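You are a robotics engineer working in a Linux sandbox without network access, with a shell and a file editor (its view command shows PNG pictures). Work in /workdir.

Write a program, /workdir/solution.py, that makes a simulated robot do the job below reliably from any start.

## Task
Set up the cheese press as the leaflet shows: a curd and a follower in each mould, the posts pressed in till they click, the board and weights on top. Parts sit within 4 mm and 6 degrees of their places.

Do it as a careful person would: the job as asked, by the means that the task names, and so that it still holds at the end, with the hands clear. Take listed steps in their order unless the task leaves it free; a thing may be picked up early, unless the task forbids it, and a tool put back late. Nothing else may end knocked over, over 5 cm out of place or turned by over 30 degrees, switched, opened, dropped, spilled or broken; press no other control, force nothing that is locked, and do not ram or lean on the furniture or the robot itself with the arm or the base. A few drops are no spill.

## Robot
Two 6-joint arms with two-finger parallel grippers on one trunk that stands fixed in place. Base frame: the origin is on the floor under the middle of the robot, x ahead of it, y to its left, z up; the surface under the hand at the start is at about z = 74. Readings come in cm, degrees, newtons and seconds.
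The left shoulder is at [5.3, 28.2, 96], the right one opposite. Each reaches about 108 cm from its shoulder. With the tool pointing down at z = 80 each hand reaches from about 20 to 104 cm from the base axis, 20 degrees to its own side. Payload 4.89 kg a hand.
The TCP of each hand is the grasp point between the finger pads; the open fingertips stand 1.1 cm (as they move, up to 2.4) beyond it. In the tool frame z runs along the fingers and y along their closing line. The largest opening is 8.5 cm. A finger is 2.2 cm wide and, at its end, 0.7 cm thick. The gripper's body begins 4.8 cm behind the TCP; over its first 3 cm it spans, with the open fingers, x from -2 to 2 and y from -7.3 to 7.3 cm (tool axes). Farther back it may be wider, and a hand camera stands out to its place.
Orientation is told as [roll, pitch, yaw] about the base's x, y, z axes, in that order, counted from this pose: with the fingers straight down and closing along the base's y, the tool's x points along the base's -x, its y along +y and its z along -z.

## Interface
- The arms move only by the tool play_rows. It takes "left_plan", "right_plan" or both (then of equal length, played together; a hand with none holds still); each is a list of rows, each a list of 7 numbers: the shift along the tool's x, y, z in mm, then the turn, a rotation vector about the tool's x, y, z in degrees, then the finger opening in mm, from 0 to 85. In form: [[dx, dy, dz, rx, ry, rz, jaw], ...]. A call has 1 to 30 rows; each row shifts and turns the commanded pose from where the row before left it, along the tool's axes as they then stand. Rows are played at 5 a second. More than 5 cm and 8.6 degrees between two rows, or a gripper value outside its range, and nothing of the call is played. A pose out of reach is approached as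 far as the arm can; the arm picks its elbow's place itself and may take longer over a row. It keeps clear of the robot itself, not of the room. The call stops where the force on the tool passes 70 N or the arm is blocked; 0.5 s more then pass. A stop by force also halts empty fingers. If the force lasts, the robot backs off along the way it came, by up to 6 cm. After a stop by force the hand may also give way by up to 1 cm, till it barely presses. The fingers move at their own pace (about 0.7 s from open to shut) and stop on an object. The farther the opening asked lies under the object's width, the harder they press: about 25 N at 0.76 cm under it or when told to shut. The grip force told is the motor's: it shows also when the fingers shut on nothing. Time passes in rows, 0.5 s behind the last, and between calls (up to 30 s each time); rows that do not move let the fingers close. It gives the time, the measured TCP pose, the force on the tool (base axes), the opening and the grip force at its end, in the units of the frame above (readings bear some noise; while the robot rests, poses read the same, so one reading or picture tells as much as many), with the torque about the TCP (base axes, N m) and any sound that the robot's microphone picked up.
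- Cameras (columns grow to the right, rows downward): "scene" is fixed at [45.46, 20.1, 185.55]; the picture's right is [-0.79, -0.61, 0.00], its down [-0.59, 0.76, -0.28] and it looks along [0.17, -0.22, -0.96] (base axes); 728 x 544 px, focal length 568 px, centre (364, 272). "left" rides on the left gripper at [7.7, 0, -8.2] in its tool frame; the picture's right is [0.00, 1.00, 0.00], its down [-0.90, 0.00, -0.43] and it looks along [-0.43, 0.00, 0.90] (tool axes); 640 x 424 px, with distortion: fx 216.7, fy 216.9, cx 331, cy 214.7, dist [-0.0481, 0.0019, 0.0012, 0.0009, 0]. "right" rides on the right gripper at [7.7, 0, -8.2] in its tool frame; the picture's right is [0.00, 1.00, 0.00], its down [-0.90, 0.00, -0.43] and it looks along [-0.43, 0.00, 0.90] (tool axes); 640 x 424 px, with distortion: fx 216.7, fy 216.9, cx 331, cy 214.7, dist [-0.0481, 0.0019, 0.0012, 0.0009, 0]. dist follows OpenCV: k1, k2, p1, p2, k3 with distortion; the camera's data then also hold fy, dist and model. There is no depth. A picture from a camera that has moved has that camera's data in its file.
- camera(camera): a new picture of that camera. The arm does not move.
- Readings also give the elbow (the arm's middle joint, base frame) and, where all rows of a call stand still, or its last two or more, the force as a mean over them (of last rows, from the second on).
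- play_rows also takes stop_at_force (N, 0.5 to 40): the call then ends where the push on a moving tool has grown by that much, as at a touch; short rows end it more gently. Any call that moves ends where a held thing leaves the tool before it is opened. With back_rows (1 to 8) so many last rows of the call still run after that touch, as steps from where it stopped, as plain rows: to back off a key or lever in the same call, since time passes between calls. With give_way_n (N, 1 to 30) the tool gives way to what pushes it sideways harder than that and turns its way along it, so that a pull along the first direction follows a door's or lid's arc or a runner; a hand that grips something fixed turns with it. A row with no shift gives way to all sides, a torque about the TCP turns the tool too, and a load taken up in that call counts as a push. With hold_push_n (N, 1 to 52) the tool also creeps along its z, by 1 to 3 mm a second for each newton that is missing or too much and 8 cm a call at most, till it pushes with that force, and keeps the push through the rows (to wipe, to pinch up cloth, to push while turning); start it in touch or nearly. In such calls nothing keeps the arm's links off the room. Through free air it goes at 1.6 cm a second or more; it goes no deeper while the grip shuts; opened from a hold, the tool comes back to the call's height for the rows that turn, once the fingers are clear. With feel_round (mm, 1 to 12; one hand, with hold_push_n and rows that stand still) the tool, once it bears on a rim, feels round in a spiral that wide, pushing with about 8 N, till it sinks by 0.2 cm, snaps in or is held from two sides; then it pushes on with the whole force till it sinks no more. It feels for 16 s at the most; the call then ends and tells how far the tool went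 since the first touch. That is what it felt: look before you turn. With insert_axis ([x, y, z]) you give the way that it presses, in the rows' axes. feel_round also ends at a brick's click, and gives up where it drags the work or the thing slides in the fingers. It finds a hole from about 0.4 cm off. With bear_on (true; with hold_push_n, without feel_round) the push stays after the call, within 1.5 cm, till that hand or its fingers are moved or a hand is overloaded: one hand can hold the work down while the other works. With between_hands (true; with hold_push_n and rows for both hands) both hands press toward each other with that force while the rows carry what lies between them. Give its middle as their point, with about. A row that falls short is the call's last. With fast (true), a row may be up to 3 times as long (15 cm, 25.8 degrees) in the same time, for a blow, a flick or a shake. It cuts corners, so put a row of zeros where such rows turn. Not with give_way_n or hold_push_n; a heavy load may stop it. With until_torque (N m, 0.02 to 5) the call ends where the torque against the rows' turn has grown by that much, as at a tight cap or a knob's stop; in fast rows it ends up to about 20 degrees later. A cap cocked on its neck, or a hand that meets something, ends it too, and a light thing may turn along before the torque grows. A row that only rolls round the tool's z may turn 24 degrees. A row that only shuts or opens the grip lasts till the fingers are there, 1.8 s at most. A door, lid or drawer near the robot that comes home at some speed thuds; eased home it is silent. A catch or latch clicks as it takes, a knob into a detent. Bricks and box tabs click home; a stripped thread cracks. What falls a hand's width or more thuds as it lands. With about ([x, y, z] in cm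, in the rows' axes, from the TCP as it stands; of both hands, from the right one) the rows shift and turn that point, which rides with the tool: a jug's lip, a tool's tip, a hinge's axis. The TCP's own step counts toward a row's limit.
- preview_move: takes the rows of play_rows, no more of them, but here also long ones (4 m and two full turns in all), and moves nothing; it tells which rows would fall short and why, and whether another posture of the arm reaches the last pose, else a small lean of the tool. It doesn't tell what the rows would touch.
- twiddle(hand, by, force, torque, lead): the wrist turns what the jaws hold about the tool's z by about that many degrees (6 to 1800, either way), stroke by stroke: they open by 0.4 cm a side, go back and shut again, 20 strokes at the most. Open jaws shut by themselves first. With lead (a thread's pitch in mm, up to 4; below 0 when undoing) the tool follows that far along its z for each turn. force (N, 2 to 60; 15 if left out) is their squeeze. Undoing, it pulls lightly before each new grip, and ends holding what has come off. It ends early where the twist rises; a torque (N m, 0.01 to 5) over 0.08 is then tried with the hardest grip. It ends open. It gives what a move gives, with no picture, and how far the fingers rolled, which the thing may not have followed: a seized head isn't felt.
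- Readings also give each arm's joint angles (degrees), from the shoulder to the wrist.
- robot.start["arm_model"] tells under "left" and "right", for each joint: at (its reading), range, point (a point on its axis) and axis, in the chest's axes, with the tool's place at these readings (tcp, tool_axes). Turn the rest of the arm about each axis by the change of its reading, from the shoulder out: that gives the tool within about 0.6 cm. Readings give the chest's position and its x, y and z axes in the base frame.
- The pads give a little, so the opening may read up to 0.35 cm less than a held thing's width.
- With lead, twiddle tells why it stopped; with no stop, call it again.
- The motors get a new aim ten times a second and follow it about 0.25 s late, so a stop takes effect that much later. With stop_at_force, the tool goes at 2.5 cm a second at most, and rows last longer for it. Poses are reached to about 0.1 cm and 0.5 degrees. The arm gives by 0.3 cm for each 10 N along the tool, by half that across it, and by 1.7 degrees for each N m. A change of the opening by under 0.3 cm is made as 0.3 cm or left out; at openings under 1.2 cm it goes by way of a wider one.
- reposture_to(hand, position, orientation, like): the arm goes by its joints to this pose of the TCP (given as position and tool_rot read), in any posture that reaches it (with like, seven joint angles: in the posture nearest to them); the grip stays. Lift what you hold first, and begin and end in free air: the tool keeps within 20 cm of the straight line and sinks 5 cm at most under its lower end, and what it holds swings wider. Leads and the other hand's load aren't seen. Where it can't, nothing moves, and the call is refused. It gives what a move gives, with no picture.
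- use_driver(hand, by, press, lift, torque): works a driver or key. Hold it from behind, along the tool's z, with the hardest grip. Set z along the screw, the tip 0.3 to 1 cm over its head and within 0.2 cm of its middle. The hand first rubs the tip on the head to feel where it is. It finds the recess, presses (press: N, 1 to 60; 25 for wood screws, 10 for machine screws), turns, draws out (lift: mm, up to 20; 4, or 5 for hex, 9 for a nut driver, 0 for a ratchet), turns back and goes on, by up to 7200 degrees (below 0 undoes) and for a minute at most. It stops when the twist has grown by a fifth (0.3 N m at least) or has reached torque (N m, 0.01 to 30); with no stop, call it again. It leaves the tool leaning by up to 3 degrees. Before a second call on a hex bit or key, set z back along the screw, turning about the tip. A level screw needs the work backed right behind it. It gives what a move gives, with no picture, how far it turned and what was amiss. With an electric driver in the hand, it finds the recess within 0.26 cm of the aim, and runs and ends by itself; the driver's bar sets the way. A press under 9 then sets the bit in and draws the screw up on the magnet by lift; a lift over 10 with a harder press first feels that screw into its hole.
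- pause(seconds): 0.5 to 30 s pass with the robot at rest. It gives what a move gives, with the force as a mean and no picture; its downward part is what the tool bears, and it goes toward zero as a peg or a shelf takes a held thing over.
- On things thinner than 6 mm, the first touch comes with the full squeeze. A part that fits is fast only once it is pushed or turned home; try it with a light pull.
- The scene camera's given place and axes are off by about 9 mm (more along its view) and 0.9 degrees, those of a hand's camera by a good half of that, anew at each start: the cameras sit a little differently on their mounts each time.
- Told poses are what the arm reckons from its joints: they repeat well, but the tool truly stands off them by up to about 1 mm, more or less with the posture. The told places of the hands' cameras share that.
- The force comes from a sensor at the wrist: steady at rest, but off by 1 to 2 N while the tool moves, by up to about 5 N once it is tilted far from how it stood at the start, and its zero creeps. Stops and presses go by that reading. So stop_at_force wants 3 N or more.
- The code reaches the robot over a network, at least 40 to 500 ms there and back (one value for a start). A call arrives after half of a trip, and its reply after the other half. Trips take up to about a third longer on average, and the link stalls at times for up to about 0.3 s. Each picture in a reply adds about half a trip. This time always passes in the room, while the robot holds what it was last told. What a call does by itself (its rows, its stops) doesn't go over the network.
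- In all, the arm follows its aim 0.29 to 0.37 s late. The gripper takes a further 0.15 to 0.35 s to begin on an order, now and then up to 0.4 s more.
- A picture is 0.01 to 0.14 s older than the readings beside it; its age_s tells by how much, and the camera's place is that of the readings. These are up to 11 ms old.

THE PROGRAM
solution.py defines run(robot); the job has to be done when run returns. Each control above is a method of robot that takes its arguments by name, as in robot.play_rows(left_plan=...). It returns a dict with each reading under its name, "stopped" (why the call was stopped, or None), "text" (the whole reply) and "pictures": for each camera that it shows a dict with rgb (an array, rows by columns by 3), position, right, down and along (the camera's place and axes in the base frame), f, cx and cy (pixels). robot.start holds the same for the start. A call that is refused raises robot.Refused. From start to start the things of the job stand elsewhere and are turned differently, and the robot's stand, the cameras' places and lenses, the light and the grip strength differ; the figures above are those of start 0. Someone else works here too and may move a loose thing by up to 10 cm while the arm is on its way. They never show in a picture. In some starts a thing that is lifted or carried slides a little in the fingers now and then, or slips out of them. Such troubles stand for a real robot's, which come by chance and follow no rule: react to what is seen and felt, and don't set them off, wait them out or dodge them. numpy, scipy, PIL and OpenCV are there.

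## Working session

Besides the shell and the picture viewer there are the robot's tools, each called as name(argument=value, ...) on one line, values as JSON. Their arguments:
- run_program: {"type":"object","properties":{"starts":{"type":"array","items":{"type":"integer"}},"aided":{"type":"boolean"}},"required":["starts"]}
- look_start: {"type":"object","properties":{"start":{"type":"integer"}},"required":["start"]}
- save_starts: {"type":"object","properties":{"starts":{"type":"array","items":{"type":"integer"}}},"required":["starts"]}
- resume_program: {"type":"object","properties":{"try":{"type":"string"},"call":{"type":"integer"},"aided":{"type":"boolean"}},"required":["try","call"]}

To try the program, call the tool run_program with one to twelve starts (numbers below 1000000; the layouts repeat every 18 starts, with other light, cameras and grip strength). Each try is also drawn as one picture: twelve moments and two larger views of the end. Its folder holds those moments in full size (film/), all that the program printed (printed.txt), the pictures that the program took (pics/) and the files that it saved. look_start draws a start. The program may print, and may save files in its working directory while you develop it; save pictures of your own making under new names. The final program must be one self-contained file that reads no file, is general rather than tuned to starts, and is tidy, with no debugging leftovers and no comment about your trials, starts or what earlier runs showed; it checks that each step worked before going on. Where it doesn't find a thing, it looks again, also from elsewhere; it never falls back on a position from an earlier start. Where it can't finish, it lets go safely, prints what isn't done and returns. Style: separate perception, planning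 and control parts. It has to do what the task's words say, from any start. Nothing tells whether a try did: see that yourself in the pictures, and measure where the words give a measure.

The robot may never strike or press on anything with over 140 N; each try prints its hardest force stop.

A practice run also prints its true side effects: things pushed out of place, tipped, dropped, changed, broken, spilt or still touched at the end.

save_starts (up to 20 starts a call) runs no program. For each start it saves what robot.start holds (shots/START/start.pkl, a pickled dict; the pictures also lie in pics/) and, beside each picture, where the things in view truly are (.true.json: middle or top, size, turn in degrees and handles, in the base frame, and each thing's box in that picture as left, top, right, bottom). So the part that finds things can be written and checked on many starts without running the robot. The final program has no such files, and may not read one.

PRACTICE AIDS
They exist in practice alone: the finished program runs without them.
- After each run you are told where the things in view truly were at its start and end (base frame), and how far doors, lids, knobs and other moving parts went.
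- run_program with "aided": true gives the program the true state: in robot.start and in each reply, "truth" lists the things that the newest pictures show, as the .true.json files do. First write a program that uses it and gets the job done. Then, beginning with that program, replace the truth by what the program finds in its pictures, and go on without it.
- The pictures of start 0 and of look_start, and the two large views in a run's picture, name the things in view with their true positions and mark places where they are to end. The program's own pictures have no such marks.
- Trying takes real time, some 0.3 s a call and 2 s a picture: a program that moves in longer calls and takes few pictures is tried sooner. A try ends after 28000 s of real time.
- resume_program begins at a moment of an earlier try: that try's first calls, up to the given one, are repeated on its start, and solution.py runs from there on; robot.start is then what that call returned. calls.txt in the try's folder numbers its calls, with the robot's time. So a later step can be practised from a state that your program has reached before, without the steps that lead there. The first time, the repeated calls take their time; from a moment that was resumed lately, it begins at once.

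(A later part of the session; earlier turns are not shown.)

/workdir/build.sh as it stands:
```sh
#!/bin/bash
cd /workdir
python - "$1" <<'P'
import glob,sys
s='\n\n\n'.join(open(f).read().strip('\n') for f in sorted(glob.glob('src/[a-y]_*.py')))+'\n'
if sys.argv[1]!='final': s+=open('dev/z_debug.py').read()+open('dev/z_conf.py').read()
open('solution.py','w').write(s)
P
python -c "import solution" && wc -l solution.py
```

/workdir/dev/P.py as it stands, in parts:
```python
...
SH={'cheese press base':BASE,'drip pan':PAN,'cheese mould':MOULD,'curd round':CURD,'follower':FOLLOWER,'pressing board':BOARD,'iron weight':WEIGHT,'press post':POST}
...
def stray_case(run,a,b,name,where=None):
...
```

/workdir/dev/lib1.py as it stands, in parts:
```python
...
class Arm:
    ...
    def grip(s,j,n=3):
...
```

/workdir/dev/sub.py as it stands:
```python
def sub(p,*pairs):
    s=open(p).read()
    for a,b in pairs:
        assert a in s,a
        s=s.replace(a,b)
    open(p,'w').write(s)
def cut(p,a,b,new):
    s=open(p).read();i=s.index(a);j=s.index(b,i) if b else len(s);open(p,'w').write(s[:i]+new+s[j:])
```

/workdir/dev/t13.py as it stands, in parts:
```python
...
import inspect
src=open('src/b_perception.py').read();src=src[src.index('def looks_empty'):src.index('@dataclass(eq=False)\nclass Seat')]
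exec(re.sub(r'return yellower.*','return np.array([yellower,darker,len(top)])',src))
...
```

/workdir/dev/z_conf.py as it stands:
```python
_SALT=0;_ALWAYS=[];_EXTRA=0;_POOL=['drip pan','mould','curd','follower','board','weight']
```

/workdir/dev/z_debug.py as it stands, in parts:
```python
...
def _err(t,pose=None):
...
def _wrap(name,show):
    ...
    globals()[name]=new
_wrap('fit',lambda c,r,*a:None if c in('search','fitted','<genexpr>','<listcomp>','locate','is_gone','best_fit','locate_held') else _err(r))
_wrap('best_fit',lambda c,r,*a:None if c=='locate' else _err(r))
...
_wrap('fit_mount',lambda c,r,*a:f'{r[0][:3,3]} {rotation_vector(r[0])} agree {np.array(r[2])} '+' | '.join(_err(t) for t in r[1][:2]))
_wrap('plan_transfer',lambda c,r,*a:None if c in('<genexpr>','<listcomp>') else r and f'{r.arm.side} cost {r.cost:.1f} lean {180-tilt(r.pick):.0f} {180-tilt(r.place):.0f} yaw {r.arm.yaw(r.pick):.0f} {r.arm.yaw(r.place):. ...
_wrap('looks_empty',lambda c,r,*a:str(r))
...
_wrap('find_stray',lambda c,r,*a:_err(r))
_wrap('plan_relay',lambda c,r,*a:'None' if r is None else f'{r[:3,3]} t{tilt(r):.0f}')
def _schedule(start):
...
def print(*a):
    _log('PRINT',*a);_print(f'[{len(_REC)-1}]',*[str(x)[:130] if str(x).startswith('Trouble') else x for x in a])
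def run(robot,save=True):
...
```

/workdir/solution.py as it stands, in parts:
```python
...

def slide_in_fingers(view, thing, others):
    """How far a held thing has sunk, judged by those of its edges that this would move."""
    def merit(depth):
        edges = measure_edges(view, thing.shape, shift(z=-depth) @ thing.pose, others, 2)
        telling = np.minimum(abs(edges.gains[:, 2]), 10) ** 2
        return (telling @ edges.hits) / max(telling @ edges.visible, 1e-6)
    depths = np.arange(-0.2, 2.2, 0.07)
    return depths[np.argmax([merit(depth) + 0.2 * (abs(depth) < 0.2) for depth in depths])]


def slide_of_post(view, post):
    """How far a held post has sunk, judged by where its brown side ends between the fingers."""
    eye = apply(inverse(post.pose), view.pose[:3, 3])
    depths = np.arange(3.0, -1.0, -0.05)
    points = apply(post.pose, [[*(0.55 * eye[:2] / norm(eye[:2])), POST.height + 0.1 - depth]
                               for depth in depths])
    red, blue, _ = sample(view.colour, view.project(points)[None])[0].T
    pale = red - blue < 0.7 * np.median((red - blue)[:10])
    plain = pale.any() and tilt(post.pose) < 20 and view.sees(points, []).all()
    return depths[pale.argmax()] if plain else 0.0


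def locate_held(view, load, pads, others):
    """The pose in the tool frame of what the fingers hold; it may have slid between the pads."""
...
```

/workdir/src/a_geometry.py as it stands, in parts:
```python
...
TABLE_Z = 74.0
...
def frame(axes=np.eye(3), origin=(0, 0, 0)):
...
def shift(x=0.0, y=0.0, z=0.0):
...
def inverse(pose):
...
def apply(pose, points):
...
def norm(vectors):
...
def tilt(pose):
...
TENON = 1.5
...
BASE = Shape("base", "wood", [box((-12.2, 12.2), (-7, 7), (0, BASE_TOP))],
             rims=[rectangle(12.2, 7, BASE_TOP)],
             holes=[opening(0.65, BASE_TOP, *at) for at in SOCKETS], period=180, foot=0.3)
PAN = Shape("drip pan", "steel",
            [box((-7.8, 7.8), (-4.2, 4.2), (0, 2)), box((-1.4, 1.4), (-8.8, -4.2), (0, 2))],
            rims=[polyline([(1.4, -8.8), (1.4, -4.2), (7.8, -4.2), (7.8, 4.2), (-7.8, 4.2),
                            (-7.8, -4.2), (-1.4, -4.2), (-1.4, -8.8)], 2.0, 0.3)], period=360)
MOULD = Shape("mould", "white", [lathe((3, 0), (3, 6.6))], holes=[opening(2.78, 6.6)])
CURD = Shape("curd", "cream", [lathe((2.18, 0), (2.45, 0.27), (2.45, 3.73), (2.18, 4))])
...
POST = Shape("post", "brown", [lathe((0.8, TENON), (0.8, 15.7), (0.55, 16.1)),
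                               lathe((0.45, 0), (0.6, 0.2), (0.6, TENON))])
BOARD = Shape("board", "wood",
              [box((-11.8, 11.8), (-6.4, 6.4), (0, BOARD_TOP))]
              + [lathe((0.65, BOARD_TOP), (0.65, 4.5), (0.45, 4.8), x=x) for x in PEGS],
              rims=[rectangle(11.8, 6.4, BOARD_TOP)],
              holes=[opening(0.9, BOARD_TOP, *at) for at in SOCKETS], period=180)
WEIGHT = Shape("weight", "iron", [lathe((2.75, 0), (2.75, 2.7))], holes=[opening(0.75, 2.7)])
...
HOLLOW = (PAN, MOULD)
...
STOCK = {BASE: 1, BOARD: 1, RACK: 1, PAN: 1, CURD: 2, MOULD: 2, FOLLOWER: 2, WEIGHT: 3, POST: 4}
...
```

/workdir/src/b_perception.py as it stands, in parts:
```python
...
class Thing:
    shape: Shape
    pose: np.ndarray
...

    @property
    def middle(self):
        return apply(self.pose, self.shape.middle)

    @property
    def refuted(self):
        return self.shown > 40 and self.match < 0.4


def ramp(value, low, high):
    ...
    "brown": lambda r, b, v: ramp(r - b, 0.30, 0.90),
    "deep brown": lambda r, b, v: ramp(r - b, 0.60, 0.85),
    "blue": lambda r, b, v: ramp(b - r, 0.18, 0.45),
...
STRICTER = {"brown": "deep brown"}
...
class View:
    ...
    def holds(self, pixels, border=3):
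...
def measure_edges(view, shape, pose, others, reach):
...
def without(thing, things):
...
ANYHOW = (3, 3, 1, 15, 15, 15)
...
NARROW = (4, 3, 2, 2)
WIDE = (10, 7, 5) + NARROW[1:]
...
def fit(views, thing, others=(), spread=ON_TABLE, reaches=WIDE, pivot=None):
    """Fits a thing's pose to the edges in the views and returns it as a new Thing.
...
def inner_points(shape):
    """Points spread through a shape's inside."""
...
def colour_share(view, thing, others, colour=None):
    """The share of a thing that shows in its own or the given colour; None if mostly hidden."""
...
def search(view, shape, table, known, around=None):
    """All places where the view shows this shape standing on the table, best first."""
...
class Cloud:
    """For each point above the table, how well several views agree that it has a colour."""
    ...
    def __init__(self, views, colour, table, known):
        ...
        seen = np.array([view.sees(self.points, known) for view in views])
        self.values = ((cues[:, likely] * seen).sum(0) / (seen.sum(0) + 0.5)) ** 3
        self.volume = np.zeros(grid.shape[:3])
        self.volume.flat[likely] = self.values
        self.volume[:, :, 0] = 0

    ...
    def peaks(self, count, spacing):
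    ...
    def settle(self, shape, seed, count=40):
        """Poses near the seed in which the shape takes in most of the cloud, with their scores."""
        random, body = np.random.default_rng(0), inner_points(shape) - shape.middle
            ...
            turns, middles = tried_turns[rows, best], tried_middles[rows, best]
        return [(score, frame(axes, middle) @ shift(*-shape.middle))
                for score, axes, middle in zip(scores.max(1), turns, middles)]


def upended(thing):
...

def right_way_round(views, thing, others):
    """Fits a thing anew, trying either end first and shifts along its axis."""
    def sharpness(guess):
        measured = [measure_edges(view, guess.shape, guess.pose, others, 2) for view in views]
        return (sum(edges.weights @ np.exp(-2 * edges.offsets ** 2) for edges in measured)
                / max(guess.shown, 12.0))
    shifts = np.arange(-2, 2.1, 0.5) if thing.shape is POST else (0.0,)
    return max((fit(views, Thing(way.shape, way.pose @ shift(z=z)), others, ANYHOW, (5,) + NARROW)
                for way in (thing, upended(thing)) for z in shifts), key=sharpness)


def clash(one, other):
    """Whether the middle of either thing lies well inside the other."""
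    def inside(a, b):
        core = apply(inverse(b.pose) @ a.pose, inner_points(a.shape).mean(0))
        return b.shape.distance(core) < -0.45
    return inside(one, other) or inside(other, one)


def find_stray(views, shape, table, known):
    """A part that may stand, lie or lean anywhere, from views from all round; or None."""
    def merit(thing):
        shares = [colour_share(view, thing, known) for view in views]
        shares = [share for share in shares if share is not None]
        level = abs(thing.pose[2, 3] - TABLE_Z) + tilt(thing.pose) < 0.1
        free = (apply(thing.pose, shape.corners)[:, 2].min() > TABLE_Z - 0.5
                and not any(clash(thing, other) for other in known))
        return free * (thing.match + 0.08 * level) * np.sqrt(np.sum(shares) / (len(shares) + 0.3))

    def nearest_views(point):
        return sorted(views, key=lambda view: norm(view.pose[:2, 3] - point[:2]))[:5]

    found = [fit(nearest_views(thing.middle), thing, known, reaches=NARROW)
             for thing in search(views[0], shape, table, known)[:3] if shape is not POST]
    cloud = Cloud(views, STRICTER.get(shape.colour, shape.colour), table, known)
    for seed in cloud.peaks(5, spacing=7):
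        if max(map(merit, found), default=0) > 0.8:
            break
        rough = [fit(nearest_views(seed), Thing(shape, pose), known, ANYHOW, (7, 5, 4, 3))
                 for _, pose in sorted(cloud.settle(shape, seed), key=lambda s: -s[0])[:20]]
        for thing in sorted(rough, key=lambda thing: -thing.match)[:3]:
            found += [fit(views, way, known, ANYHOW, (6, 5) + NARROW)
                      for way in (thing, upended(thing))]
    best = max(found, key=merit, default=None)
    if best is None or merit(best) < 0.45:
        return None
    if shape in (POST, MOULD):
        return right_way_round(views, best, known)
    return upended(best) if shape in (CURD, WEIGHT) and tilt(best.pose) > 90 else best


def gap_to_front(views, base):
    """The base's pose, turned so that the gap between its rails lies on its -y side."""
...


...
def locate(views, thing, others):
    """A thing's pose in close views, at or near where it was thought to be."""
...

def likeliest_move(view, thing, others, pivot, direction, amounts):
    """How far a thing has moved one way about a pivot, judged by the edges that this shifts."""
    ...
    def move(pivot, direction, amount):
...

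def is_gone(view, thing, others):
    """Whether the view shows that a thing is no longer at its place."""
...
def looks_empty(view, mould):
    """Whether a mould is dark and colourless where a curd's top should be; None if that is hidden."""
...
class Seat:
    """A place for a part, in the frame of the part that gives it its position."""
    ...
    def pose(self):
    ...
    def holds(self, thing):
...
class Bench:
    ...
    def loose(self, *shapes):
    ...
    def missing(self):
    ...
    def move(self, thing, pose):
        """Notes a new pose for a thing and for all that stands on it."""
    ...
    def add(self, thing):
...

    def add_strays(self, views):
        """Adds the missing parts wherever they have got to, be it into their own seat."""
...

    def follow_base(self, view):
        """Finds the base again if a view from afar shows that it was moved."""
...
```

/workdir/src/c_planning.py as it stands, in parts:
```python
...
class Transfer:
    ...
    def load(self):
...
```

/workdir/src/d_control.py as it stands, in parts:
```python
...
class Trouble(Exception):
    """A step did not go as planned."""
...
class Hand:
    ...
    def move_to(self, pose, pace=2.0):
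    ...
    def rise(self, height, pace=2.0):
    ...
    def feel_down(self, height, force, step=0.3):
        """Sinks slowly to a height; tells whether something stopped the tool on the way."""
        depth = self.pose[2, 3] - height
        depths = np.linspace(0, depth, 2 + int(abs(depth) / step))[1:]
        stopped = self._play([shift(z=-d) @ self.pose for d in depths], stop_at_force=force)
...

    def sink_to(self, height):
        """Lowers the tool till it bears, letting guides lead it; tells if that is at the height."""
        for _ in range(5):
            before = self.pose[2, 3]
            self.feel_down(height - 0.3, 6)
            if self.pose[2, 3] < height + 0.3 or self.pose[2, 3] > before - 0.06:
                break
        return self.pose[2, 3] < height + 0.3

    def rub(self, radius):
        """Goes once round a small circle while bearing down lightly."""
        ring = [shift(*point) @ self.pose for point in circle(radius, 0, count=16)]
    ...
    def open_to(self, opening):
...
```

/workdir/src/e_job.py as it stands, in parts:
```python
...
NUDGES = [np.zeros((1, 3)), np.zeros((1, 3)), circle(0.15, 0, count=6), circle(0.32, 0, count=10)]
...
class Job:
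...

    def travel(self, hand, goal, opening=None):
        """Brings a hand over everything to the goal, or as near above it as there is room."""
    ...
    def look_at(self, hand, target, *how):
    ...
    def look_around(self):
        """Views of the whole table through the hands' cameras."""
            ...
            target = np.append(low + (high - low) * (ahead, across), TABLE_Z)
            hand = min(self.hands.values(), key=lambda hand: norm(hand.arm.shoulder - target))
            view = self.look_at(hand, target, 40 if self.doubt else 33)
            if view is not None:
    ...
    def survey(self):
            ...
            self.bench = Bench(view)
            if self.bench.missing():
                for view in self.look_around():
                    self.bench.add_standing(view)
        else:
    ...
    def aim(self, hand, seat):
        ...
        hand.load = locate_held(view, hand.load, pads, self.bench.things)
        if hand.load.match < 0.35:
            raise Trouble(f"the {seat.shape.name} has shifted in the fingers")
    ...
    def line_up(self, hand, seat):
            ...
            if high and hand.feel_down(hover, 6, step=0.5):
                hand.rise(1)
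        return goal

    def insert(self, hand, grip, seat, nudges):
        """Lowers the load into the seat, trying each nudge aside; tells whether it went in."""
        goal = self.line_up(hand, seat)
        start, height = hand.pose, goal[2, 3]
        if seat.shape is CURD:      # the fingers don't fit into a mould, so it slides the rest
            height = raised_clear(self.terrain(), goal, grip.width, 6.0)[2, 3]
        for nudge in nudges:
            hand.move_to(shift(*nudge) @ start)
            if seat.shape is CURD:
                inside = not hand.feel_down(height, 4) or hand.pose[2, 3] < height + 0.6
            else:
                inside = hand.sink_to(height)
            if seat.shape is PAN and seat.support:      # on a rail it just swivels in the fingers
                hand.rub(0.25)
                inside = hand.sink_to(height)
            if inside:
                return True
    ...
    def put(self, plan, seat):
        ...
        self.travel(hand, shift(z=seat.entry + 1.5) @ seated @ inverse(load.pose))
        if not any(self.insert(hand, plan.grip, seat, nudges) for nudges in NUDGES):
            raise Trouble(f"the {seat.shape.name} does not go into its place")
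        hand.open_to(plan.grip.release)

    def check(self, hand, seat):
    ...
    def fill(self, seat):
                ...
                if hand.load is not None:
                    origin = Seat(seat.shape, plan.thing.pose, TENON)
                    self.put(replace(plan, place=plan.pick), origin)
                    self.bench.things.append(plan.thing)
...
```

View /workdir/pics/a.png

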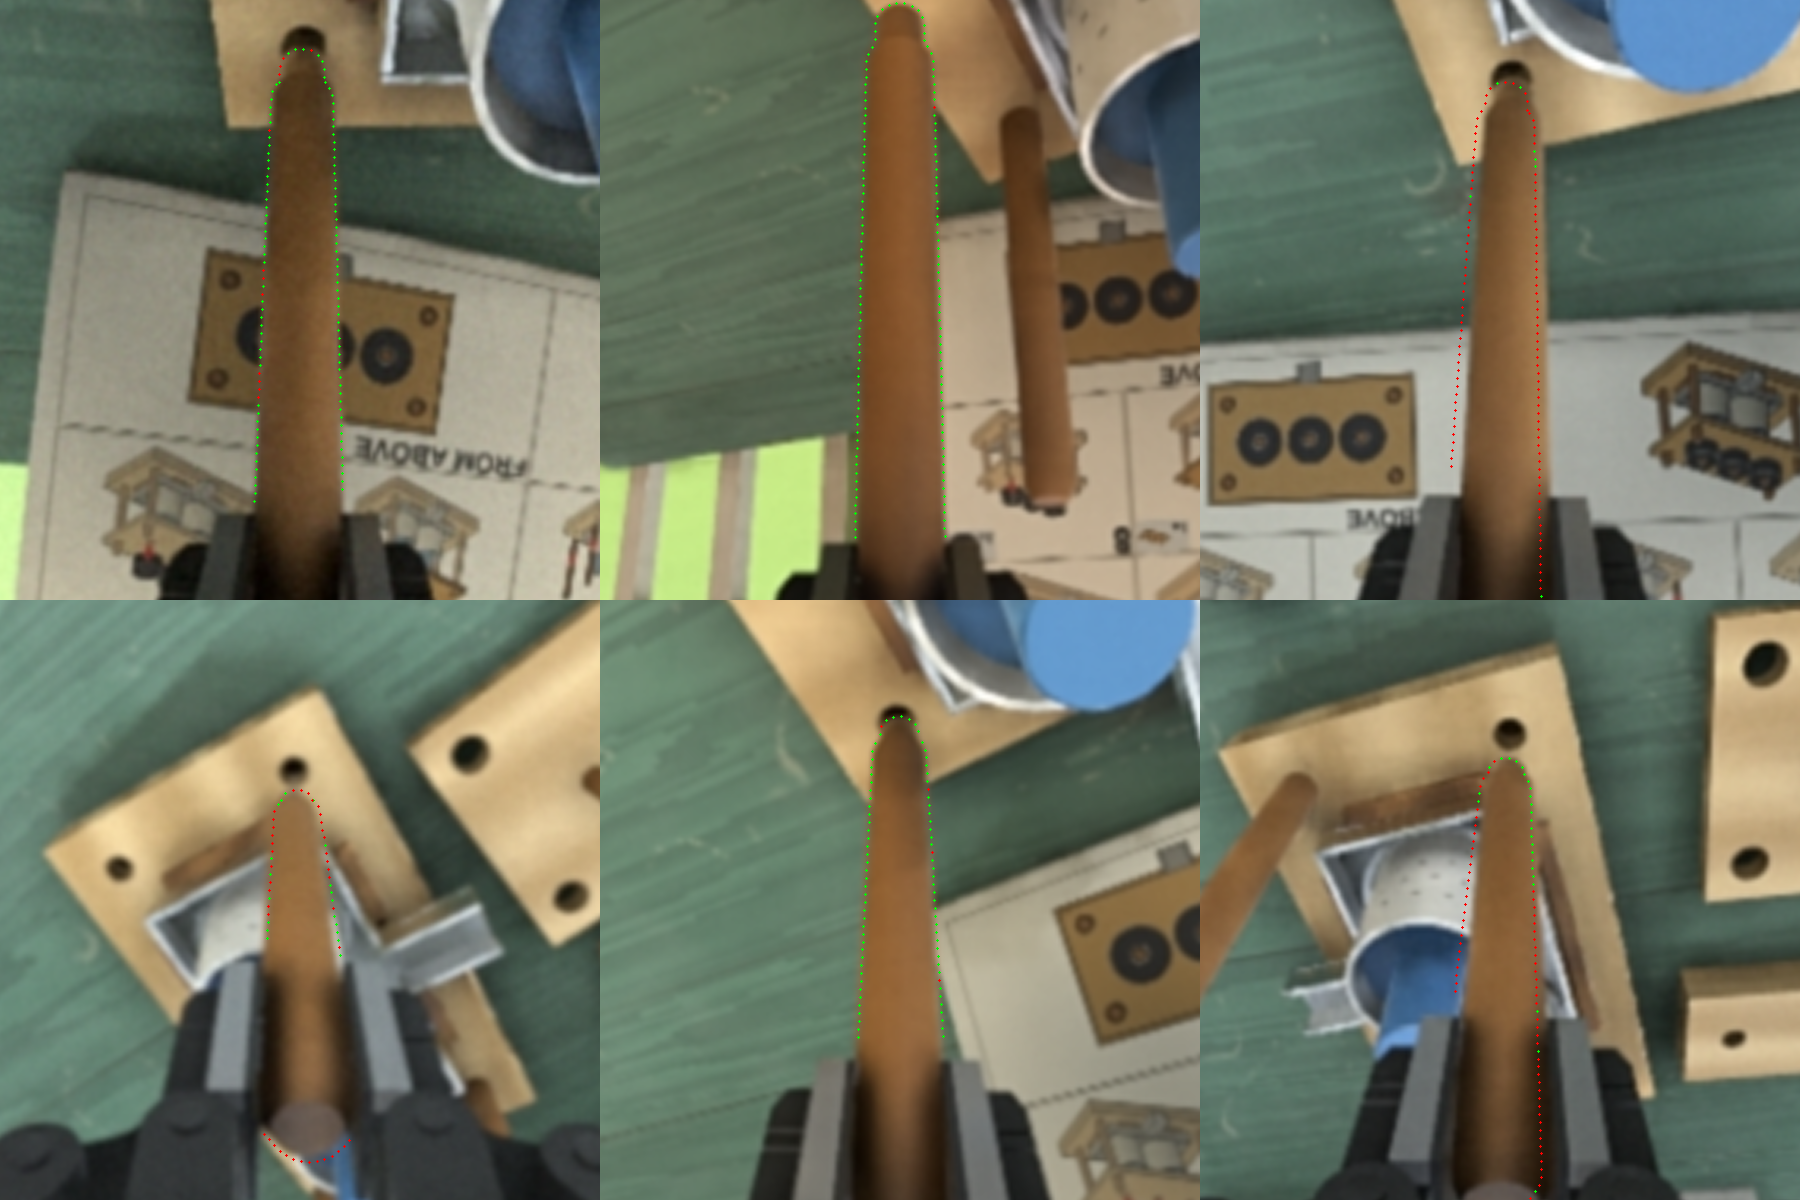

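```bash
cd /workdir && cat > /tmp/e.py <<'E'
exec(open('dev/sub.py').read())
p='src/b_perception.py'
cut(p,'def likeliest_move','def is_gone','''def slide_in_fingers(view, thing, others):
    """How far a held thing has sunk, judged by those of its edges that this would move."""
    def merit(depth):
        edges = measure_edges(view, thing.shape, shift(z=-depth) @ thing.pose, others, 2)
        telling = np.minimum(abs(edges.gains[:, 2]) / 8, 1) ** 2
        return (telling @ edges.hits) / max(telling @ edges.visible, 3) + 0.2 * (abs(depth) < 0.2)
    depths = np.arange(-0.35, 2.2, 0.07)
    depth = depths[np.convolve(list(map(merit, depths)), [1, 2, 3, 2, 1], "same").argmax()]
    return depth if abs(depth) > 0.25 else 0.0


def locate_held(view, load, pads, others):
    """The pose in the tool frame of what the fingers hold. A post's slide does not show."""
    thing = Thing(load.shape, view.tool @ load.pose)
    if load.shape is not POST:
        thing.pose = shift(z=-slide_in_fingers(view, thing, others)) @ thing.pose
    spread = (0.1, 0.1, 0.02, 0.5, 0.5, {BOARD: 5, PAN: 1}.get(load.shape, 0.01))
    found = fit([view], thing, others, spread, WIDE if load.shape is BOARD else NARROW,
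                pivot=view.tool @ pads)
    return replace(found, pose=inverse(view.tool) @ found.pose)


''')
sub(p,('''        self.values = ((cues[:, likely] * seen).sum(0) / (seen.sum(0) + 0.5)) ** 3
''','''        self.values = ((cues[:, likely] * seen).sum(0) / (seen.sum(0) + 0.5)) ** 3
        for thing in known:
            self.values *= thing.distance(self.points) > 0.4
'''),('''    @property
    def refuted(self):
        return self.shown > 40 and self.match < 0.4
''','''    @property
    def refuted(self):
        return self.shown > 40 and self.match < 0.38

    def distance(self, points):
        return self.shape.distance(apply(inverse(self.pose), points))
'''),("ramp(r - b, 0.60, 0.85)","ramp(r - b, 0.58, 0.80)"))
cut(p,'def clash(','def gap_to_front','''def clash(one, other):
    """Whether the middle of either thing lies well inside the other."""
    return any(b.distance(apply(a.pose, inner_points(a.shape).mean(0))) < -0.45
               for a, b in ((one, other), (other, one)))


def has_room(thing, others):
    """Whether a thing can be where it is, neither in the table nor in something solid."""
    points = apply(thing.pose, inner_points(thing.shape))
    solid = [other for other in others if other.shape not in HOLLOW or other.shape is thing.shape]
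    return (points[:, 2].min() > TABLE_Z - 0.3
            and all((other.distance(points) < -0.1).mean() < 0.12 for other in solid))


def nearest_views(views, point):
    return sorted(views, key=lambda view: norm(view.pose[:2, 3] - point[:2]))[:5]


def find_stray(views, shape, table, known):
    """A part that may stand, lie or lean anywhere, from views from all round; or None."""
    @lru_cache(maxsize=None)
    def merit(thing):
        shares = [colour_share(view, thing, known) for view in views]
        shares = [share for share in shares if share is not None]
        level = abs(thing.pose[2, 3] - TABLE_Z) + tilt(thing.pose) < 0.1
        colour = np.sqrt(np.sum(shares) / (len(shares) + 0.3))
        return has_room(thing, known) * (thing.match + 0.08 * level) * colour

    found = [fit(nearest_views(views, thing.middle), thing, known, reaches=NARROW)
             for thing in search(views[0], shape, table, known)[:3] if shape is not POST]
    cloud = Cloud(views, STRICTER.get(shape.colour, shape.colour), table, known)
    groups = [cloud.settle(shape, seed) for seed in cloud.peaks(12, spacing=6)]
    for _, guesses in sorted(groups, key=lambda group: -group[0])[:6]:
        if max(map(merit, found), default=0) > 0.8:
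            break
        rough = [fit(nearest_views(views, guess.middle), guess, known, ANYHOW, (7, 5, 4, 3))
                 for guess in guesses]
        for thing in sorted(rough, key=lambda thing: -thing.match)[:3]:
            found += [fit(views, way, known, ANYHOW, (6, 5) + NARROW)
                      for way in (thing, upended(thing))]
    best = max(found, key=merit, default=None)
    if best is None or merit(best) < 0.45:
        return None
    if shape in (POST, MOULD):
        return right_way_round(views, best, known)
    return upended(best) if shape in (CURD, WEIGHT) and tilt(best.pose) > 90 else best


''')
sub(p,('''"""Poses near the seed in which the shape takes in most of the cloud, with their scores."""''',
'''"""The most of the cloud that the shape takes in near the seed, and good guesses at it."""'''),
('''        return [(score, frame(axes, middle) @ shift(*-shape.middle))
                for score, axes, middle in zip(scores.max(1), turns, middles)]''',
'''        return scores.max(), [Thing(shape, frame(turns[k], middles[k]) @ shift(*-shape.middle))
                              for k in np.argsort(-scores.max(1))[:count // 2]]'''))
cut(p,'    def add_strays','    def follow_base','''    def review(self, views):
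        """Corrects the map from views from all round, and finds the parts that are missing."""
        for thing in self.loose(BASE, *(seat.shape for seat in self.seats)):
            found = locate(nearest_views(views, thing.middle), thing, self.things)
            if found.match > 0.5:
                self.move(thing, found.pose)
            elif found.refuted and thing.shape is not BASE:
                self.things.remove(thing)
        for shape in self.missing():
            while shape in self.missing() and self.add_stray(views, shape):
                pass

    def add_stray(self, views, shape):
        """Adds a part wherever it has got to, be it into a seat; tells whether it was found."""
        vacant = [seat for seat in self.seats if seat.thing is None]
        due = [seat for seat in vacant if seat.shape is shape is vacant[0].shape]
        thing = None
        for seat in due if shape is CURD else ():
            verdicts = [looks_empty(view, seat.support.thing) for view in views]
            if verdicts.count(False) > verdicts.count(True):
                thing = Thing(CURD, seat.pose)
        stray = find_stray(views, shape, self.table, self.things)
        if stray is not None and not (thing and clash(thing, stray)):
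            thing = stray
        if thing is None:
            return False
        self.add(thing)
        for seat in due:
            if seat.holds(thing):
                seat.thing = thing
        return True

''')
p='src/e_job.py'
sub(p,('''            if self.bench.missing():
                self.bench.add_strays([view, *self.look_around()])
''','''            self.bench.review([view, *self.look_around()])
'''),("if hand.load.match < 0.35:","if hand.load.refuted:"),
('''                hand.rise(1)
        return goal
''','''                hand.rise(1)
                break
        return goal

    def gauge(self, hand, seat):
        """Learns how far a post has slid in the fingers by setting it on the wood by its socket."""
        outward = seat.pose[:2, 3] - self.bench.base.thing.middle[:2]
        hand.rise(2)
        hand.move_to(shift(*1.5 * outward / norm(outward)) @ hand.pose)
        surface = seat.pose[2, 3] + TENON + hand.pose[2, 3] - (hand.pose @ hand.load.pose)[2, 3]
        if hand.feel_down(surface - 1.0, 4, step=0.2) and hand.load is not None:
            slide = shift(z=surface - hand.pose[2, 3])
            hand.load.pose = inverse(hand.pose) @ slide @ hand.pose @ hand.load.pose
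        hand.rise(0.8)
'''),
('''                hand.rub(0.25)
                inside = hand.sink_to(height)
            if inside:''','''                hand.rub(0.25)
                hand.sink_to(height)
            if inside or seat.shape is PAN or not seat.entry:'''),
('''        if not any(self.insert(hand, plan.grip, seat, nudges) for nudges in NUDGES):
            raise Trouble(f"the {seat.shape.name} does not go into its place")
        hand.open_to(plan.grip.release)
''','''        for nudges in NUDGES:
            if self.insert(hand, plan.grip, seat, nudges):
                hand.open_to(plan.grip.release)
                return
            if seat.shape is POST:
                self.gauge(hand, seat)
        raise Trouble(f"the {seat.shape.name} does not go into its place")
'''),
('''                    origin = Seat(seat.shape, plan.thing.pose, TENON)
''','''                    racked = seat.shape is POST and tilt(plan.thing.pose) < 10
                    origin = Seat(seat.shape, plan.thing.pose, TENON * racked)
'''))
cut('src/d_control.py','    def sink_to','    def rub','''    def sink_to(self, height):
        """Lowers the tool till it bears, letting guides lead it; tells if that is at the height."""
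        for _ in range(5):
            before = self.pose[2, 3]
            if not self.feel_down(height - 0.3, 6) and self.lifted < 3:
                self.feel_down(height - 2.0, 4, step=0.15)
            if self.pose[2, 3] < height + 0.3 or self.pose[2, 3] > before - 0.06:
                break
        return self.pose[2, 3] < height + 0.3

''')
E
python /tmp/e.py; for r in 009_start6 007_start7; do grep -B1 "put/open_to\|put/put/open_to" runs/$r/log.txt | grep sink_to | sed 's/.*F //' | cut -c1-50 | tr '\n' '|'; done
```

```text
[1.5, -0.8, 8.5] w 2.8 43.0 |[-0.4, -0.3, 0.6] w 5.96 39.5 STOP stopped in row |[0.5, -0.3, 0.3] w 5.84 28.8 STOP stopped in row 9|[0.2, -0.8, 1.1] w 2.6 42.8 |[0.4, -0.6, 1.7] w 2.6 42.8 |[-1.1, 0.1, 2.6] w 1.6 42.4 STOP stopped in row 8 |[-1.7, -0.3, 2.2] w 1.55 43.2 |[-1.0, -0.5, 2.3] w 1.6 42.9 STOP stopped in row 8|[-0.7, -0.3, 2.5] w 1.55 42.9 STOP stopped in row |[0.1, -0.3, 1.9] w 1.27 42.6 |[-0.3, 0.3, -1.0] w 5.36 42.7 STOP stopped in row |[0.1, 0.3, 1.3] w 5.47 42.6 |[0.0, 0.9, 0.0] w 5.4 42.2 |[0.6, 0.4, 1.4] w 0.28 24.2 STOP stopped in row 1 |[-0.5, -0.2, 1.1] w 6.0 16.5 STOP stopped in row 9|[-0.7, -0.3, 4.9] w 5.92 16.7 |[0.1, -0.4, 1.9] w 2.56 29.1 |[0.2, -0.3, 3.0] w 2.56 28.7 |[0.3, -0.1, 0.8] w 1.56 28.6 STOP stopped in row 8|[0.7, -0.6, 0.0] w 1.56 28.8 STOP stopped in row 8|[0.6, -0.6, 1.3] w 1.56 28.8 STOP stopped in row 8|[0.6, -0.2, 0.7] w 1.6 29.2 STOP stopped in row 8 |[0.0, 0.4, 3.7] w 1.28 28.9 |[0.2, -0.9, 1.5] w 5.48 28.7 |[0.2, -0.5, 0.6] w 5.44 28.9 |[0.7, -0.8, -1.6] w 5.48 29.2 STOP stopped in row |
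```

```bash
cd /workdir && cat > /tmp/e.py <<'E'
exec(open('dev/sub.py').read())
sub('src/d_control.py',('''            if not self.feel_down(height - 0.3, 6) and self.lifted < 3:
                self.feel_down(height - 2.0, 4, step=0.15)
''','''            self.feel_down(height - 0.3, 6)
'''),("depth = self.pose[2, 3] - height\n","depth = max(self.pose[2, 3] - height, 0.0)\n"),("int(abs(depth) / step)","int(depth / step)"))
sub('src/e_job.py',('''                hand.rub(0.25)
                hand.sink_to(height)
''','''                hand.rub(0.25)
'''))
E
python /tmp/e.py; cat > dev/t20.py <<'E'
exec(open('dev/P.py').read())
for c in sys.argv[1:]:
    run,a,b,name,*w=c.split(':');views,table,known,t=stray_case(run,int(a),int(b),name,list(map(float,w)) or None);t0=time.time()
    f=find_stray(views,SH[t['name']],table,known)
    print(c,t['centre'],t['tilt'],f and (f.middle,round(tilt(f.pose)),round(float(f.match),2)),round(time.time()-t0))
    print('   ',' '.join(f'{k.shape.name[:2]}{g.match:.2f}/{norm(g.middle-k.middle):.1f}' for k in known[2:] for g in [locate(nearest_views(views,k.middle),k,known)]))
E
export OMP_NUM_THREADS=1; grep -h "find_stray <" runs/009_start{1,6,15}/log.txt | cut -c1-140; (python dev/t20.py 009_start14:417:439:post 009_start14:480:499:post 007_start6:318:337:post > /tmp/a.txt 2>&1 & timeout 560 python dev/t11.py 009_start6 009_start14 009_start15 007_start7 > /tmp/b.txt 2>&1; wait); cat /tmp/a.txt; tail -20 /tmp/b.txt | cut -c1-200
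```

```text
[197] find_stray < add_strays follower m0.98 at [ 85.79 -20.47  76.08] h27.7 t105.5 ERR [-0.01  0.03  0.08] tilt 106
[520] find_stray < add_strays post m0.91 at [90.28 37.5  76.6 ] h-24.7 t103.3 ERR [-0.02 -0.1   0.1 ] tilt 104
[137] find_stray < add_strays curd m1.00 at [ 71.78 -36.56  76.  ] h-0.8 t0.0 ERR [-0.02  0.04  0.  ] tilt 0
[207] find_stray < add_strays follower m0.86 at [ 79.59 -28.56  76.9 ] h1.3 t0.0 ERR [-0.01  0.04 -0.  ] tilt 0
[433] find_stray < add_strays weight m0.92 at [65.87 -1.15 75.35] h-0.7 t0.0 ERR [-0.03  0.05  0.05] tilt 0
[465] find_stray < add_strays weight m0.90 at [69.79 -1.12 75.35] h1.0 t0.0 ERR [-0.01  0.08  0.05] tilt 0
[213] find_stray < add_strays follower m0.90 at [101.73 -20.48  75.84] h-52.0 t106.3 ERR [ 0.03  0.02 -0.16] tilt 105
009_start14:417:439:post [77.5, -0.1, 75.6] 96 (array([77.54, -0.05, 75.61]), 96, 0.95) 7
    ba0.99/0.1 dr0.99/0.0 mo0.98/0.0 fo0.86/0.0 mo0.96/0.1 fo0.98/0.1 bo0.98/0.0 we0.94/0.1 we0.95/0.0 we0.98/0.0 po0.97/0.0 po0.96/0.1 po0.96/0.1
009_start14:480:499:post [77.5, -0.1, 75.6] 96 (array([77.53, -0.06, 75.59]), 96, 0.95) 7
    ba0.99/0.0 dr0.99/0.0 mo0.97/0.0 fo0.89/0.1 mo0.96/0.1 fo0.95/0.1 bo0.98/0.0 we0.93/0.1 we0.95/0.0 we0.98/0.0 po0.97/0.0 po0.92/0.1 po0.95/0.1
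007_start6:318:337:post [100.1, 28.4, 81.3] 58 (array([99.99, 28.17, 81.47]), 122, 0.81) 15
    ba0.92/0.0 dr0.96/0.1 mo0.93/0.0 fo1.00/0.0 mo0.94/0.1 fo0.95/0.0 bo0.92/0.0 we0.92/0.0 we0.92/0.1 we0.93/0.0 po0.96/0.1 po0.98/0.1 po0.93/0.0
009_start6 [1.   1.   0.99 1.   1.  ] [array([ 0.06, -0.12]), array([ 0.09, -0.13])] gap 0
    [0.91] [-0.37  0.09 -0.15] [ 0.06 -0.49  0.8 ] err 0.14 0.21 follower
    [0.9] [-0.38  0.09 -0.15] [ 0.05 -0.49  0.8 ] err 0.14 0.21 follower
    [0.93] [-0.34  0.11 -0.15] [ 0.06 -0.5   0.75] err 0.13 0.19 mould
009_start14 [1. 1. 1. 1. 1.] [array([ 0.04, -0.02]), array([0.02, 0.02])] gap 0
    [0.92] [ 0.07 -0.   -0.72] [-0.57 -0.91 -0.41] err 0.10 0.86 curd
    [0.91] [ 0.05 -0.   -0.67] [-0.56 -0.9  -0.41] err 0.10 0.86 curd
    [0.91] [ 0.06  0.   -0.69] [-0.56 -0.9  -0.41] err 0.10 0.86 curd
009_start15 [1.   0.99 1.   1.   1.  ] [array([0.06, 0.11]), array([-0.02,  0.09])] gap 0
    [0.94] [-0.53 -0.28 -0.31] [-0.77  0.44 -0.43] err 0.16 0.80 curd
    [0.94] [-0.53 -0.28 -0.31] [-0.77  0.44 -0.43] err 0.16 0.80 curd
    [0.94] [-0.53 -0.27 -0.32] [-0.77  0.44 -0.42] err 0.16 0.80 curd
007_start7 [1.   0.99 1.   1.   1.  ] [array([-0.  , -0.04]), array([-0.11, -0.05])] gap 0
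    [0.94] [-0.34  0.35 -0.95] [ 0.41 -0.8  -0.05] err 0.13 0.87 curd
    [0.94] [-0.34  0.35 -0.95] [ 0.42 -0.8  -0.05] err 0.13 0.87 curd
    [0.94] [-0.34  0.36 -0.95] [ 0.42 -0.8  -0.05] err 0.13 0.87 curd
```

```bash
cd /workdir && cat > /tmp/e.py <<'E'
exec(open('dev/sub.py').read())
p='src/b_perception.py'
cut(p,'def right_way_round','def clash','''def right_way_round(views, thing, others):
    """Fits a thing anew with either end first, and keeps the way that its ends bear out."""
    def evidence(guess):
        total = 0.0
        for view in views:
            edges = measure_edges(view, guess.shape, guess.pose, others, 2)
            ends = abs((edges.points - guess.middle) @ guess.pose[:3, 2]) > guess.shape.height / 3
            total += ends @ (edges.weights * np.exp(-2 * edges.offsets ** 2) - 0.35 * edges.visible)
        return total

    others = without(thing, others)
    ways = (thing, upended(thing)) if thing.shape in (POST, MOULD) else (thing,)
    shifts = np.arange(-2, 2.1, 0.5) if thing.shape is POST else (0.0,)
    return max((fit(views, Thing(way.shape, way.pose @ shift(z=z)), others, ANYHOW, (5,) + NARROW)
                for way in ways for z in shifts), key=evidence)


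''')
sub(p,('''    if shape in (POST, MOULD):
        return right_way_round(views, best, known)
''','''    if shape in (POST, MOULD) and tilt(best.pose) > 0.1:
        return right_way_round(views, best, known)
'''))
sub('src/e_job.py',('''            self.bench.review([view, *self.look_around()])
''','''            views = [view, *self.look_around()]
            self.bench.review(views)
            for thing in self.bench.loose(*STOCK):
                if tilt(thing.pose) > 5:
                    self.study(thing, nearest_views(views, thing.middle))

    def study(self, thing, views):
        """Makes sure from close by how a fallen thing lies."""
        hand = self.nearest_hand(thing.middle)
        close = filter(None, (self.look_at(hand, thing.middle, *how) for how in CLOSE_LOOKS))
        thing.pose = right_way_round([*views, *close], thing, self.bench.things).pose
'''),('''            hand = min(self.hands.values(), key=lambda hand: norm(hand.arm.shoulder - target))
            view = self.look_at(hand, target,''','''            view = self.look_at(self.nearest_hand(target), target,'''),
('''    def travel(self''','''    def nearest_hand(self, point):
        return min(self.hands.values(), key=lambda hand: norm(hand.arm.shoulder - point))

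    def travel(self'''),("TOUR = ","CLOSE_LOOKS = [(17, 0, 25), (17, 50, 0), (17, -50, 0)]\nTOUR = "))
sub('dev/z_debug.py',("_wrap('plan_relay'","_wrap('right_way_round',lambda c,r,*a:_err(r))\n_wrap('plan_relay'"),("None if c in('<genexpr>','<listcomp>') else r and","None if c in('<genexpr>','<listcomp>','plan_relay') else r and"),("'best_fit','locate_held')","'best_fit','locate_held','find_stray')"),("str(x)[:130]","str(x)[:84]"))
E
python /tmp/e.py; python dev/t20.py 007_start6:318:337:post | head -1; echo "_SALT=0;_ALWAYS=['post'];_EXTRA=2;_POOL=['drip pan','mould','curd','follower','board','weight']" > dev/z_conf.py && ./build.sh
```

```text
007_start6:318:337:post [100.1, 28.4, 81.3] 58 (array([99.99, 28.17, 81.47]), 122, 0.81) 12
1964 solution.py
```

run_program(starts=[9], aided=true)

```text
start 9: the program ran to its end; ended at 1339 s after 592 calls; force stops 0; side effects: none; picture: runs/010_start9/film.png
truly, at the start (base frame, cm): cheese press base middle [72.7, -0.4, 75.8], turned -110.0 degrees; drip pan middle [73.5, -26.9, 75.0], turned 170.0 degrees; cheese mould middle [56.6, 8.4, 77.3], turned -92.0 degrees; curd round middle [47.5, -38.1, 76.0], turned -144.0 degrees; follower middle [60.5, -19.8, 76.9], turned -5.0 degrees; cheese mould middle [53.1, -51.6, 77.3], turned 87.0 degrees; curd round middle [49.8, -22.6, 76.8], turned -139.0 degrees; follower middle [63.1, -39.4, 76.9], turned -81.0 degrees; pressing board middle [63.5, 27.0, 76.4], turned -90.0 degrees; iron weight middle [84.7, 37.7, 75.3], turned -114.0 degrees; iron weight middle [54.5, 44.3, 75.3], turned 163.0 degrees; iron weight middle [50.9, 17.0, 75.3], turned 57.0 degrees; press post middle [75.8, 35.7, 83.1], turned -90.0 degrees; press post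 middle [75.8, 30.7, 83.1], turned -90.0 degrees; press post middle [75.7, 25.7, 83.1], turned -90.0 degrees; press post middle [75.7, 20.7, 83.1], turned -90.0 degrees
truly, at the end (base frame, cm): cheese press base middle [72.7, -0.4, 75.8], turned -111.0 degrees; drip pan middle [70.5, 0.4, 78.0], turned -110.0 degrees; cheese mould middle [74.0, 3.1, 80.7], turned -97.0 degrees; follower middle [74.0, 3.1, 84.7], turned 2.0 degrees; cheese mould middle [71.4, -4.0, 80.7], turned 138.0 degrees; follower middle [71.4, -4.0, 84.7], turned -71.0 degrees; pressing board middle [64.8, 15.0, 78.9], turned -112.0 degrees; iron weight middle [84.7, 37.7, 75.3], turned -114.0 degrees; iron weight middle [54.5, 44.3, 75.3], turned 163.0 degrees; iron weight middle [50.9, 17.0, 75.3], turned 57.0 degrees; press post middle [65.1, -7.9, 83.6], turned 22.0 degrees; press post middle [72.0, 10.4, 83.6], turned -100.0 degrees; press post middle [73.5, -11.1, 83.6], turned -55.0 degrees; press post middle [80.4, 7.2, 83.6], turned -39.0 degrees
{'post': [0.69], 'board': [0.57], 'drip pan': [0.34]}
[41] Trouble: a move was TEST DROP row 6/18.
[215] Trouble: a move was TEST DROP row 15/23.
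[323] Trouble: the post is not where it was seen.
[352] Trouble: no post can be brought to its place.
[438] Trouble: a move was TEST DROP row 11/21.
[468] Trouble: no board can be brought to its place.
[494] Trouble: no board can be brought to its place.
[520] Trouble: no board can be brought to its place.
[546] Trouble: no board can be brought to its place.
[572] Trouble: no board can be brought to its place.
[590] Trouble: no board is to be seen.
[590] Stopped: a step failed too often.
[592] Not done: board, weight, weight, weight.
calls 593 pics 204 cpu 310 snaps 4
```

```bash
cd /workdir && cat > lq <<'E'
#!/bin/bash
# compact log: lq RUN from to [exclude]
W=${W:-165} /workdir/lg $1 $2 $3 "refit\|< review\|search <\|follow_base\|park/\|look_at/\|${4:-XXXX}" | sed 's/ t [0-9.]* / /; s/locate_held < aim /held /; s/STOP force.*/STOP/; s/plan_transfer < //; s/locate < //; s/ dyaw.*shift/ shift/; s/ h-*[0-9.]* t/ t/'
E
chmod +x lq; ./lq 010_start9 215 385 'travel\|rise\|adjust\|insert/move_to\|sink_to' | head -70; ./lq 010_start9 438 470
```

```text
[215] PRINT Trouble: a move was TEST DROP row 15/23.
[236] right_way_round < find_stray post m0.53 at [67.89 61.68 87.14] t132.6 ERR [-7.91 30.98 4.04] tilt 0
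[236] find_stray < add_stray post m0.53 at [67.89 61.68 87.14] t132.6 ERR [-7.91 30.98 4.04] tilt 0
[242] right_way_round < study post m0.06 at [68.34 62.99 85.78] t132.6 ERR [-7.46 32.29 2.68] tilt 0
[242] choose left cost 0.7 lean 0 0 yaw -72 -20 grip 1.6
[242] choose left cost 0.7 lean 0 0 yaw -72 -20 grip 1.6
[242] choose left cost 0.7 lean 0 0 yaw -71 -20 grip 1.6
[245] observe post m0.80 at [75.64 20.7 83.15] t0.0 ERR [-0.06 -0. 0.05] tilt 0
[245] pick left cost 0.5 lean 0 0 yaw -72 -20 grip 1.6
[247] l fill/pick/feel_down 12 [75.63,20.75,90.25] [-0.2,0.0,-71.8] F [-0.7,0.0,-0.4] w 3.35 0.0 
[248] observe post m0.81 at [75.64 20.68 83.15] t0.0 ERR [-0.06 -0.02 0.05] tilt 0
[250] l pick/grasp/open_to 2 [75.63,20.77,90.39] [-0.2,0.0,-71.8] F [-0.9,-0.1,-0.6] w 1.59 24.1 
[253] held post m0.88 at [80.25 7.2 89.49] t0.1 ERR [0.05 0. -0.01] tilt 0 shift [0.03 -0.03 -0.] rot [-0.01 -0. -0.]
[255] l insert/line_up/feel_down 8 [80.21,7.4,92.75] [-0.4,0.1,-20.1] F [-0.7,0.5,0.0] w 1.59 23.9 
[256] held post m0.98 at [80.24 7.3 85.54] t0.2 ERR [0.04 -0. -0.06] tilt 0 shift [0. -0.03 -0.] rot [0.12 0.02 -0.]
[259] l put/put/open_to 2 [80.27,7.4,90.9] [-0.4,0.1,-20.1] F [-1.0,0.5,0.1] w 2.96 0.1 
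[261] inspect post m0.93 at [80.26 7.29 83.55] t0.0 ERR [-0.04 -0.01 -0.15] tilt 0
[265] l fill/press_home/feel_down 10 [80.29,7.35,94.06] [-0.2,0.0,-15.0] F [0.3,0.2,0.6] w 0.0 19.6 STOP
[266] l fill/press_home/press 16 [80.29,7.37,93.94] [-0.2,0.0,-15.0] F [-0.7,0.1,0.2] w 0.0 19.6 heard: snap
[267] choose left cost 0.7 lean 0 0 yaw -72 -35 grip 1.6
[267] choose left cost 0.7 lean 0 0 yaw -71 -35 grip 1.6
[271] observe post m0.91 at [75.67 25.69 83.15] t0.0 ERR [-0.03 -0.01 0.05] tilt 0
[271] pick left cost 0.5 lean 0 0 yaw -71 -35 grip 1.6
[273] l fill/pick/feel_down 12 [75.63,25.72,90.35] [0.0,-0.1,-71.6] F [-0.3,0.6,0.0] w 3.4 0.1 
[274] observe post m0.88 at [75.65 25.69 83.15] t0.0 ERR [-0.05 -0.01 0.05] tilt 0
[276] l pick/grasp/open_to 2 [75.72,25.72,90.35] [0.0,-0.1,-71.6] F [-0.3,-0.4,0.4] w 1.59 24.1 
[279] held post m0.78 at [73.24 -11.07 89.45] t0.2 ERR [0.04 0.03 -0.05] tilt 0 shift [0.01 0.01 -0.] rot [0.06 -0.07 -0.]
[281] l insert/line_up/feel_down 8 [73.57,-11.03,92.72] [-0.2,0.1,-35.6] F [-0.5,0.0,-0.3] w 1.59 24.5 
[282] held post m0.79 at [73.5 -11.08 85.51] t0.2 ERR [0. 0.02 0.01] tilt 0 shift [0.01 -0.01 -0.] rot [0.04 -0.04 -0.]
[285] l put/put/open_to 2 [73.55,-11.05,90.87] [-0.2,0.1,-35.6] F [-0.2,-0.2,-0.2] w 2.96 0.0 
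[287] inspect post m0.93 at [73.52 -11.12 83.55] t0.0 ERR [0.02 -0.02 -0.15] tilt 0
[290] l fill/press_home/feel_down 11 [73.52,-11.16,94.05] [0.0,-0.1,-30.1] F [-0.4,-0.4,0.8] w 0.0 15.1 STOP
[291] l fill/press_home/press 16 [73.52,-11.15,93.94] [0.0,-0.1,-30.1] F [-0.8,-0.3,0.5] w 0.0 19.4 heard: snap
[292] choose left cost 0.2 lean 0 0 yaw -11 -20 grip 1.6
[296] observe post m0.98 at [75.69 30.71 83.15] t0.0 ERR [-0.11 0.01 0.05] tilt 0
[296] pick left cost 0.1 lean 0 0 yaw -11 -20 grip 1.6
[298] l fill/pick/feel_down 12 [75.68,30.66,90.32] [0.1,0.0,-10.4] F [-0.4,0.1,-0.2] w 3.4 0.0 
[299] observe post m0.93 at [75.72 30.71 83.15] t0.0 ERR [-0.08 0.01 0.05] tilt 0
[301] l pick/grasp/open_to 2 [75.69,30.66,90.34] [0.1,0.0,-10.9] F [-0.7,-0.2,-0.1] w 1.56 23.7 
[304] held post m0.81 at [71.89 10.28 89.44] t0.3 ERR [-0.01 -0.02 -0.06] tilt 0 shift [-0. -0.1 -0.] rot [0.05 0.09 0.]
[306] l insert/line_up/feel_down 8 [71.81,10.54,92.7] [-0.1,0.1,-20.2] F [-0.4,0.5,-0.3] w 1.56 23.9 
[307] held post m0.83 at [71.82 10.44 85.49] t0.2 ERR [0.02 -0.06 -0.01] tilt 0 shift [0. 0. 0.] rot [-0.11 -0.05 0.]
[310] l put/put/open_to 2 [71.84,10.51,90.85] [-0.2,0.0,-20.2] F [-0.2,0.0,0.1] w 2.96 0.0 
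[312] inspect post m0.94 at [71.84 10.43 83.55] t0.0 ERR [0.04 0.03 -0.15] tilt 0
[316] l fill/press_home/feel_down 11 [71.9,10.42,94.06] [0.1,0.2,-15.2] F [-0.3,0.7,1.5] w 0.0 14.7 STOP
[317] l fill/press_home/press 16 [71.89,10.48,93.93] [0.0,0.1,-15.2] F [-0.4,-0.1,0.0] w 0.0 19.4 heard: snap
[320] plan_relay < choose [52.3 5.15 74.8] t90
[320] choose left cost 1.8 lean 28 15 yaw 62 -90 grip 1.6
[323] observe post m0.00 at [68.34 62.99 85.78] t132.6 ERR [-3.46 52.59 2.18] tilt 0
[323] PRINT Trouble: the post is not where it was seen.
[344] right_way_round < find_stray post m0.91 at [84.23 8.44 74.79] t90.0 ERR [-0.07 -0.06 -0.01] tilt 90
[344] find_stray < add_stray post m0.91 at [84.23 8.44 74.79] t90.0 ERR [-0.07 -0.06 -0.01] tilt 90
[350] right_way_round < study post m0.95 at [84.23 8.53 74.83] t89.6 ERR [-0.07 0.03 0.03] tilt 90
[352] plan_relay < choose None
[352] PRINT Trouble: no post can be brought to its place.
[376] right_way_round < study post m0.97 at [84.23 8.51 74.87] t90.1 ERR [-0.07 0.01 0.07] tilt 90
[378] plan_relay < choose [47.5 -10.95 74.8] t90
[378] choose left cost 8.3 lean 60 60 yaw 82 -90 grip 1.6
[381] observe post m0.96 at [84.22 8.51 74.87] t90.1 ERR [-0.08 0.01 0.07] tilt 90
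[381] pick left cost 8.0 lean 60 60 yaw 82 -90 grip 1.6
[383] l fill/pick/feel_down 30 [84.83,12.17,79.33] [-0.4,59.8,81.6] F [-0.9,1.3,2.1] w 3.44 0.1 
[384] l fill/pick/feel_down 6 [84.85,12.17,76.29] [-0.4,59.8,81.5] F [-0.6,1.6,2.3] w 3.44 0.0 
[385] observe post m0.91 at [84.24 8.53 74.87] t90.1 ERR [-0.06 0.03 0.07] tilt 90
[438] l put/travel 3 [68.28,12.93,98.31] [-0.1,0.2,-10.7] F [-0.4,0.2,-0.5] w 0.0 17.1 STOP TEST DROP row 11/21
[438] PRINT Trouble: a move was TEST DROP row 11/21.
[439] l rise/move_to 6 [68.33,12.93,103.32] [-0.1,0.2,-10.7] F [-0.3,-0.3,-0.7] w 0.0 17.4 
[460] find_stray < add_stray board m0.55 at [66.98 5.85 80.65] t91.6 ERR [2.18 -9.15 1.75] tilt 25 dyaw -53.3
[466] right_way_round < study board m0.52 at [67.07 5.86 80.95] t91.7 ERR [2.27 -9.14 2.05] tilt 25 dyaw -47.2
[468] plan_relay < choose None
[468] PRINT Trouble: no board can be brought to its place.
```

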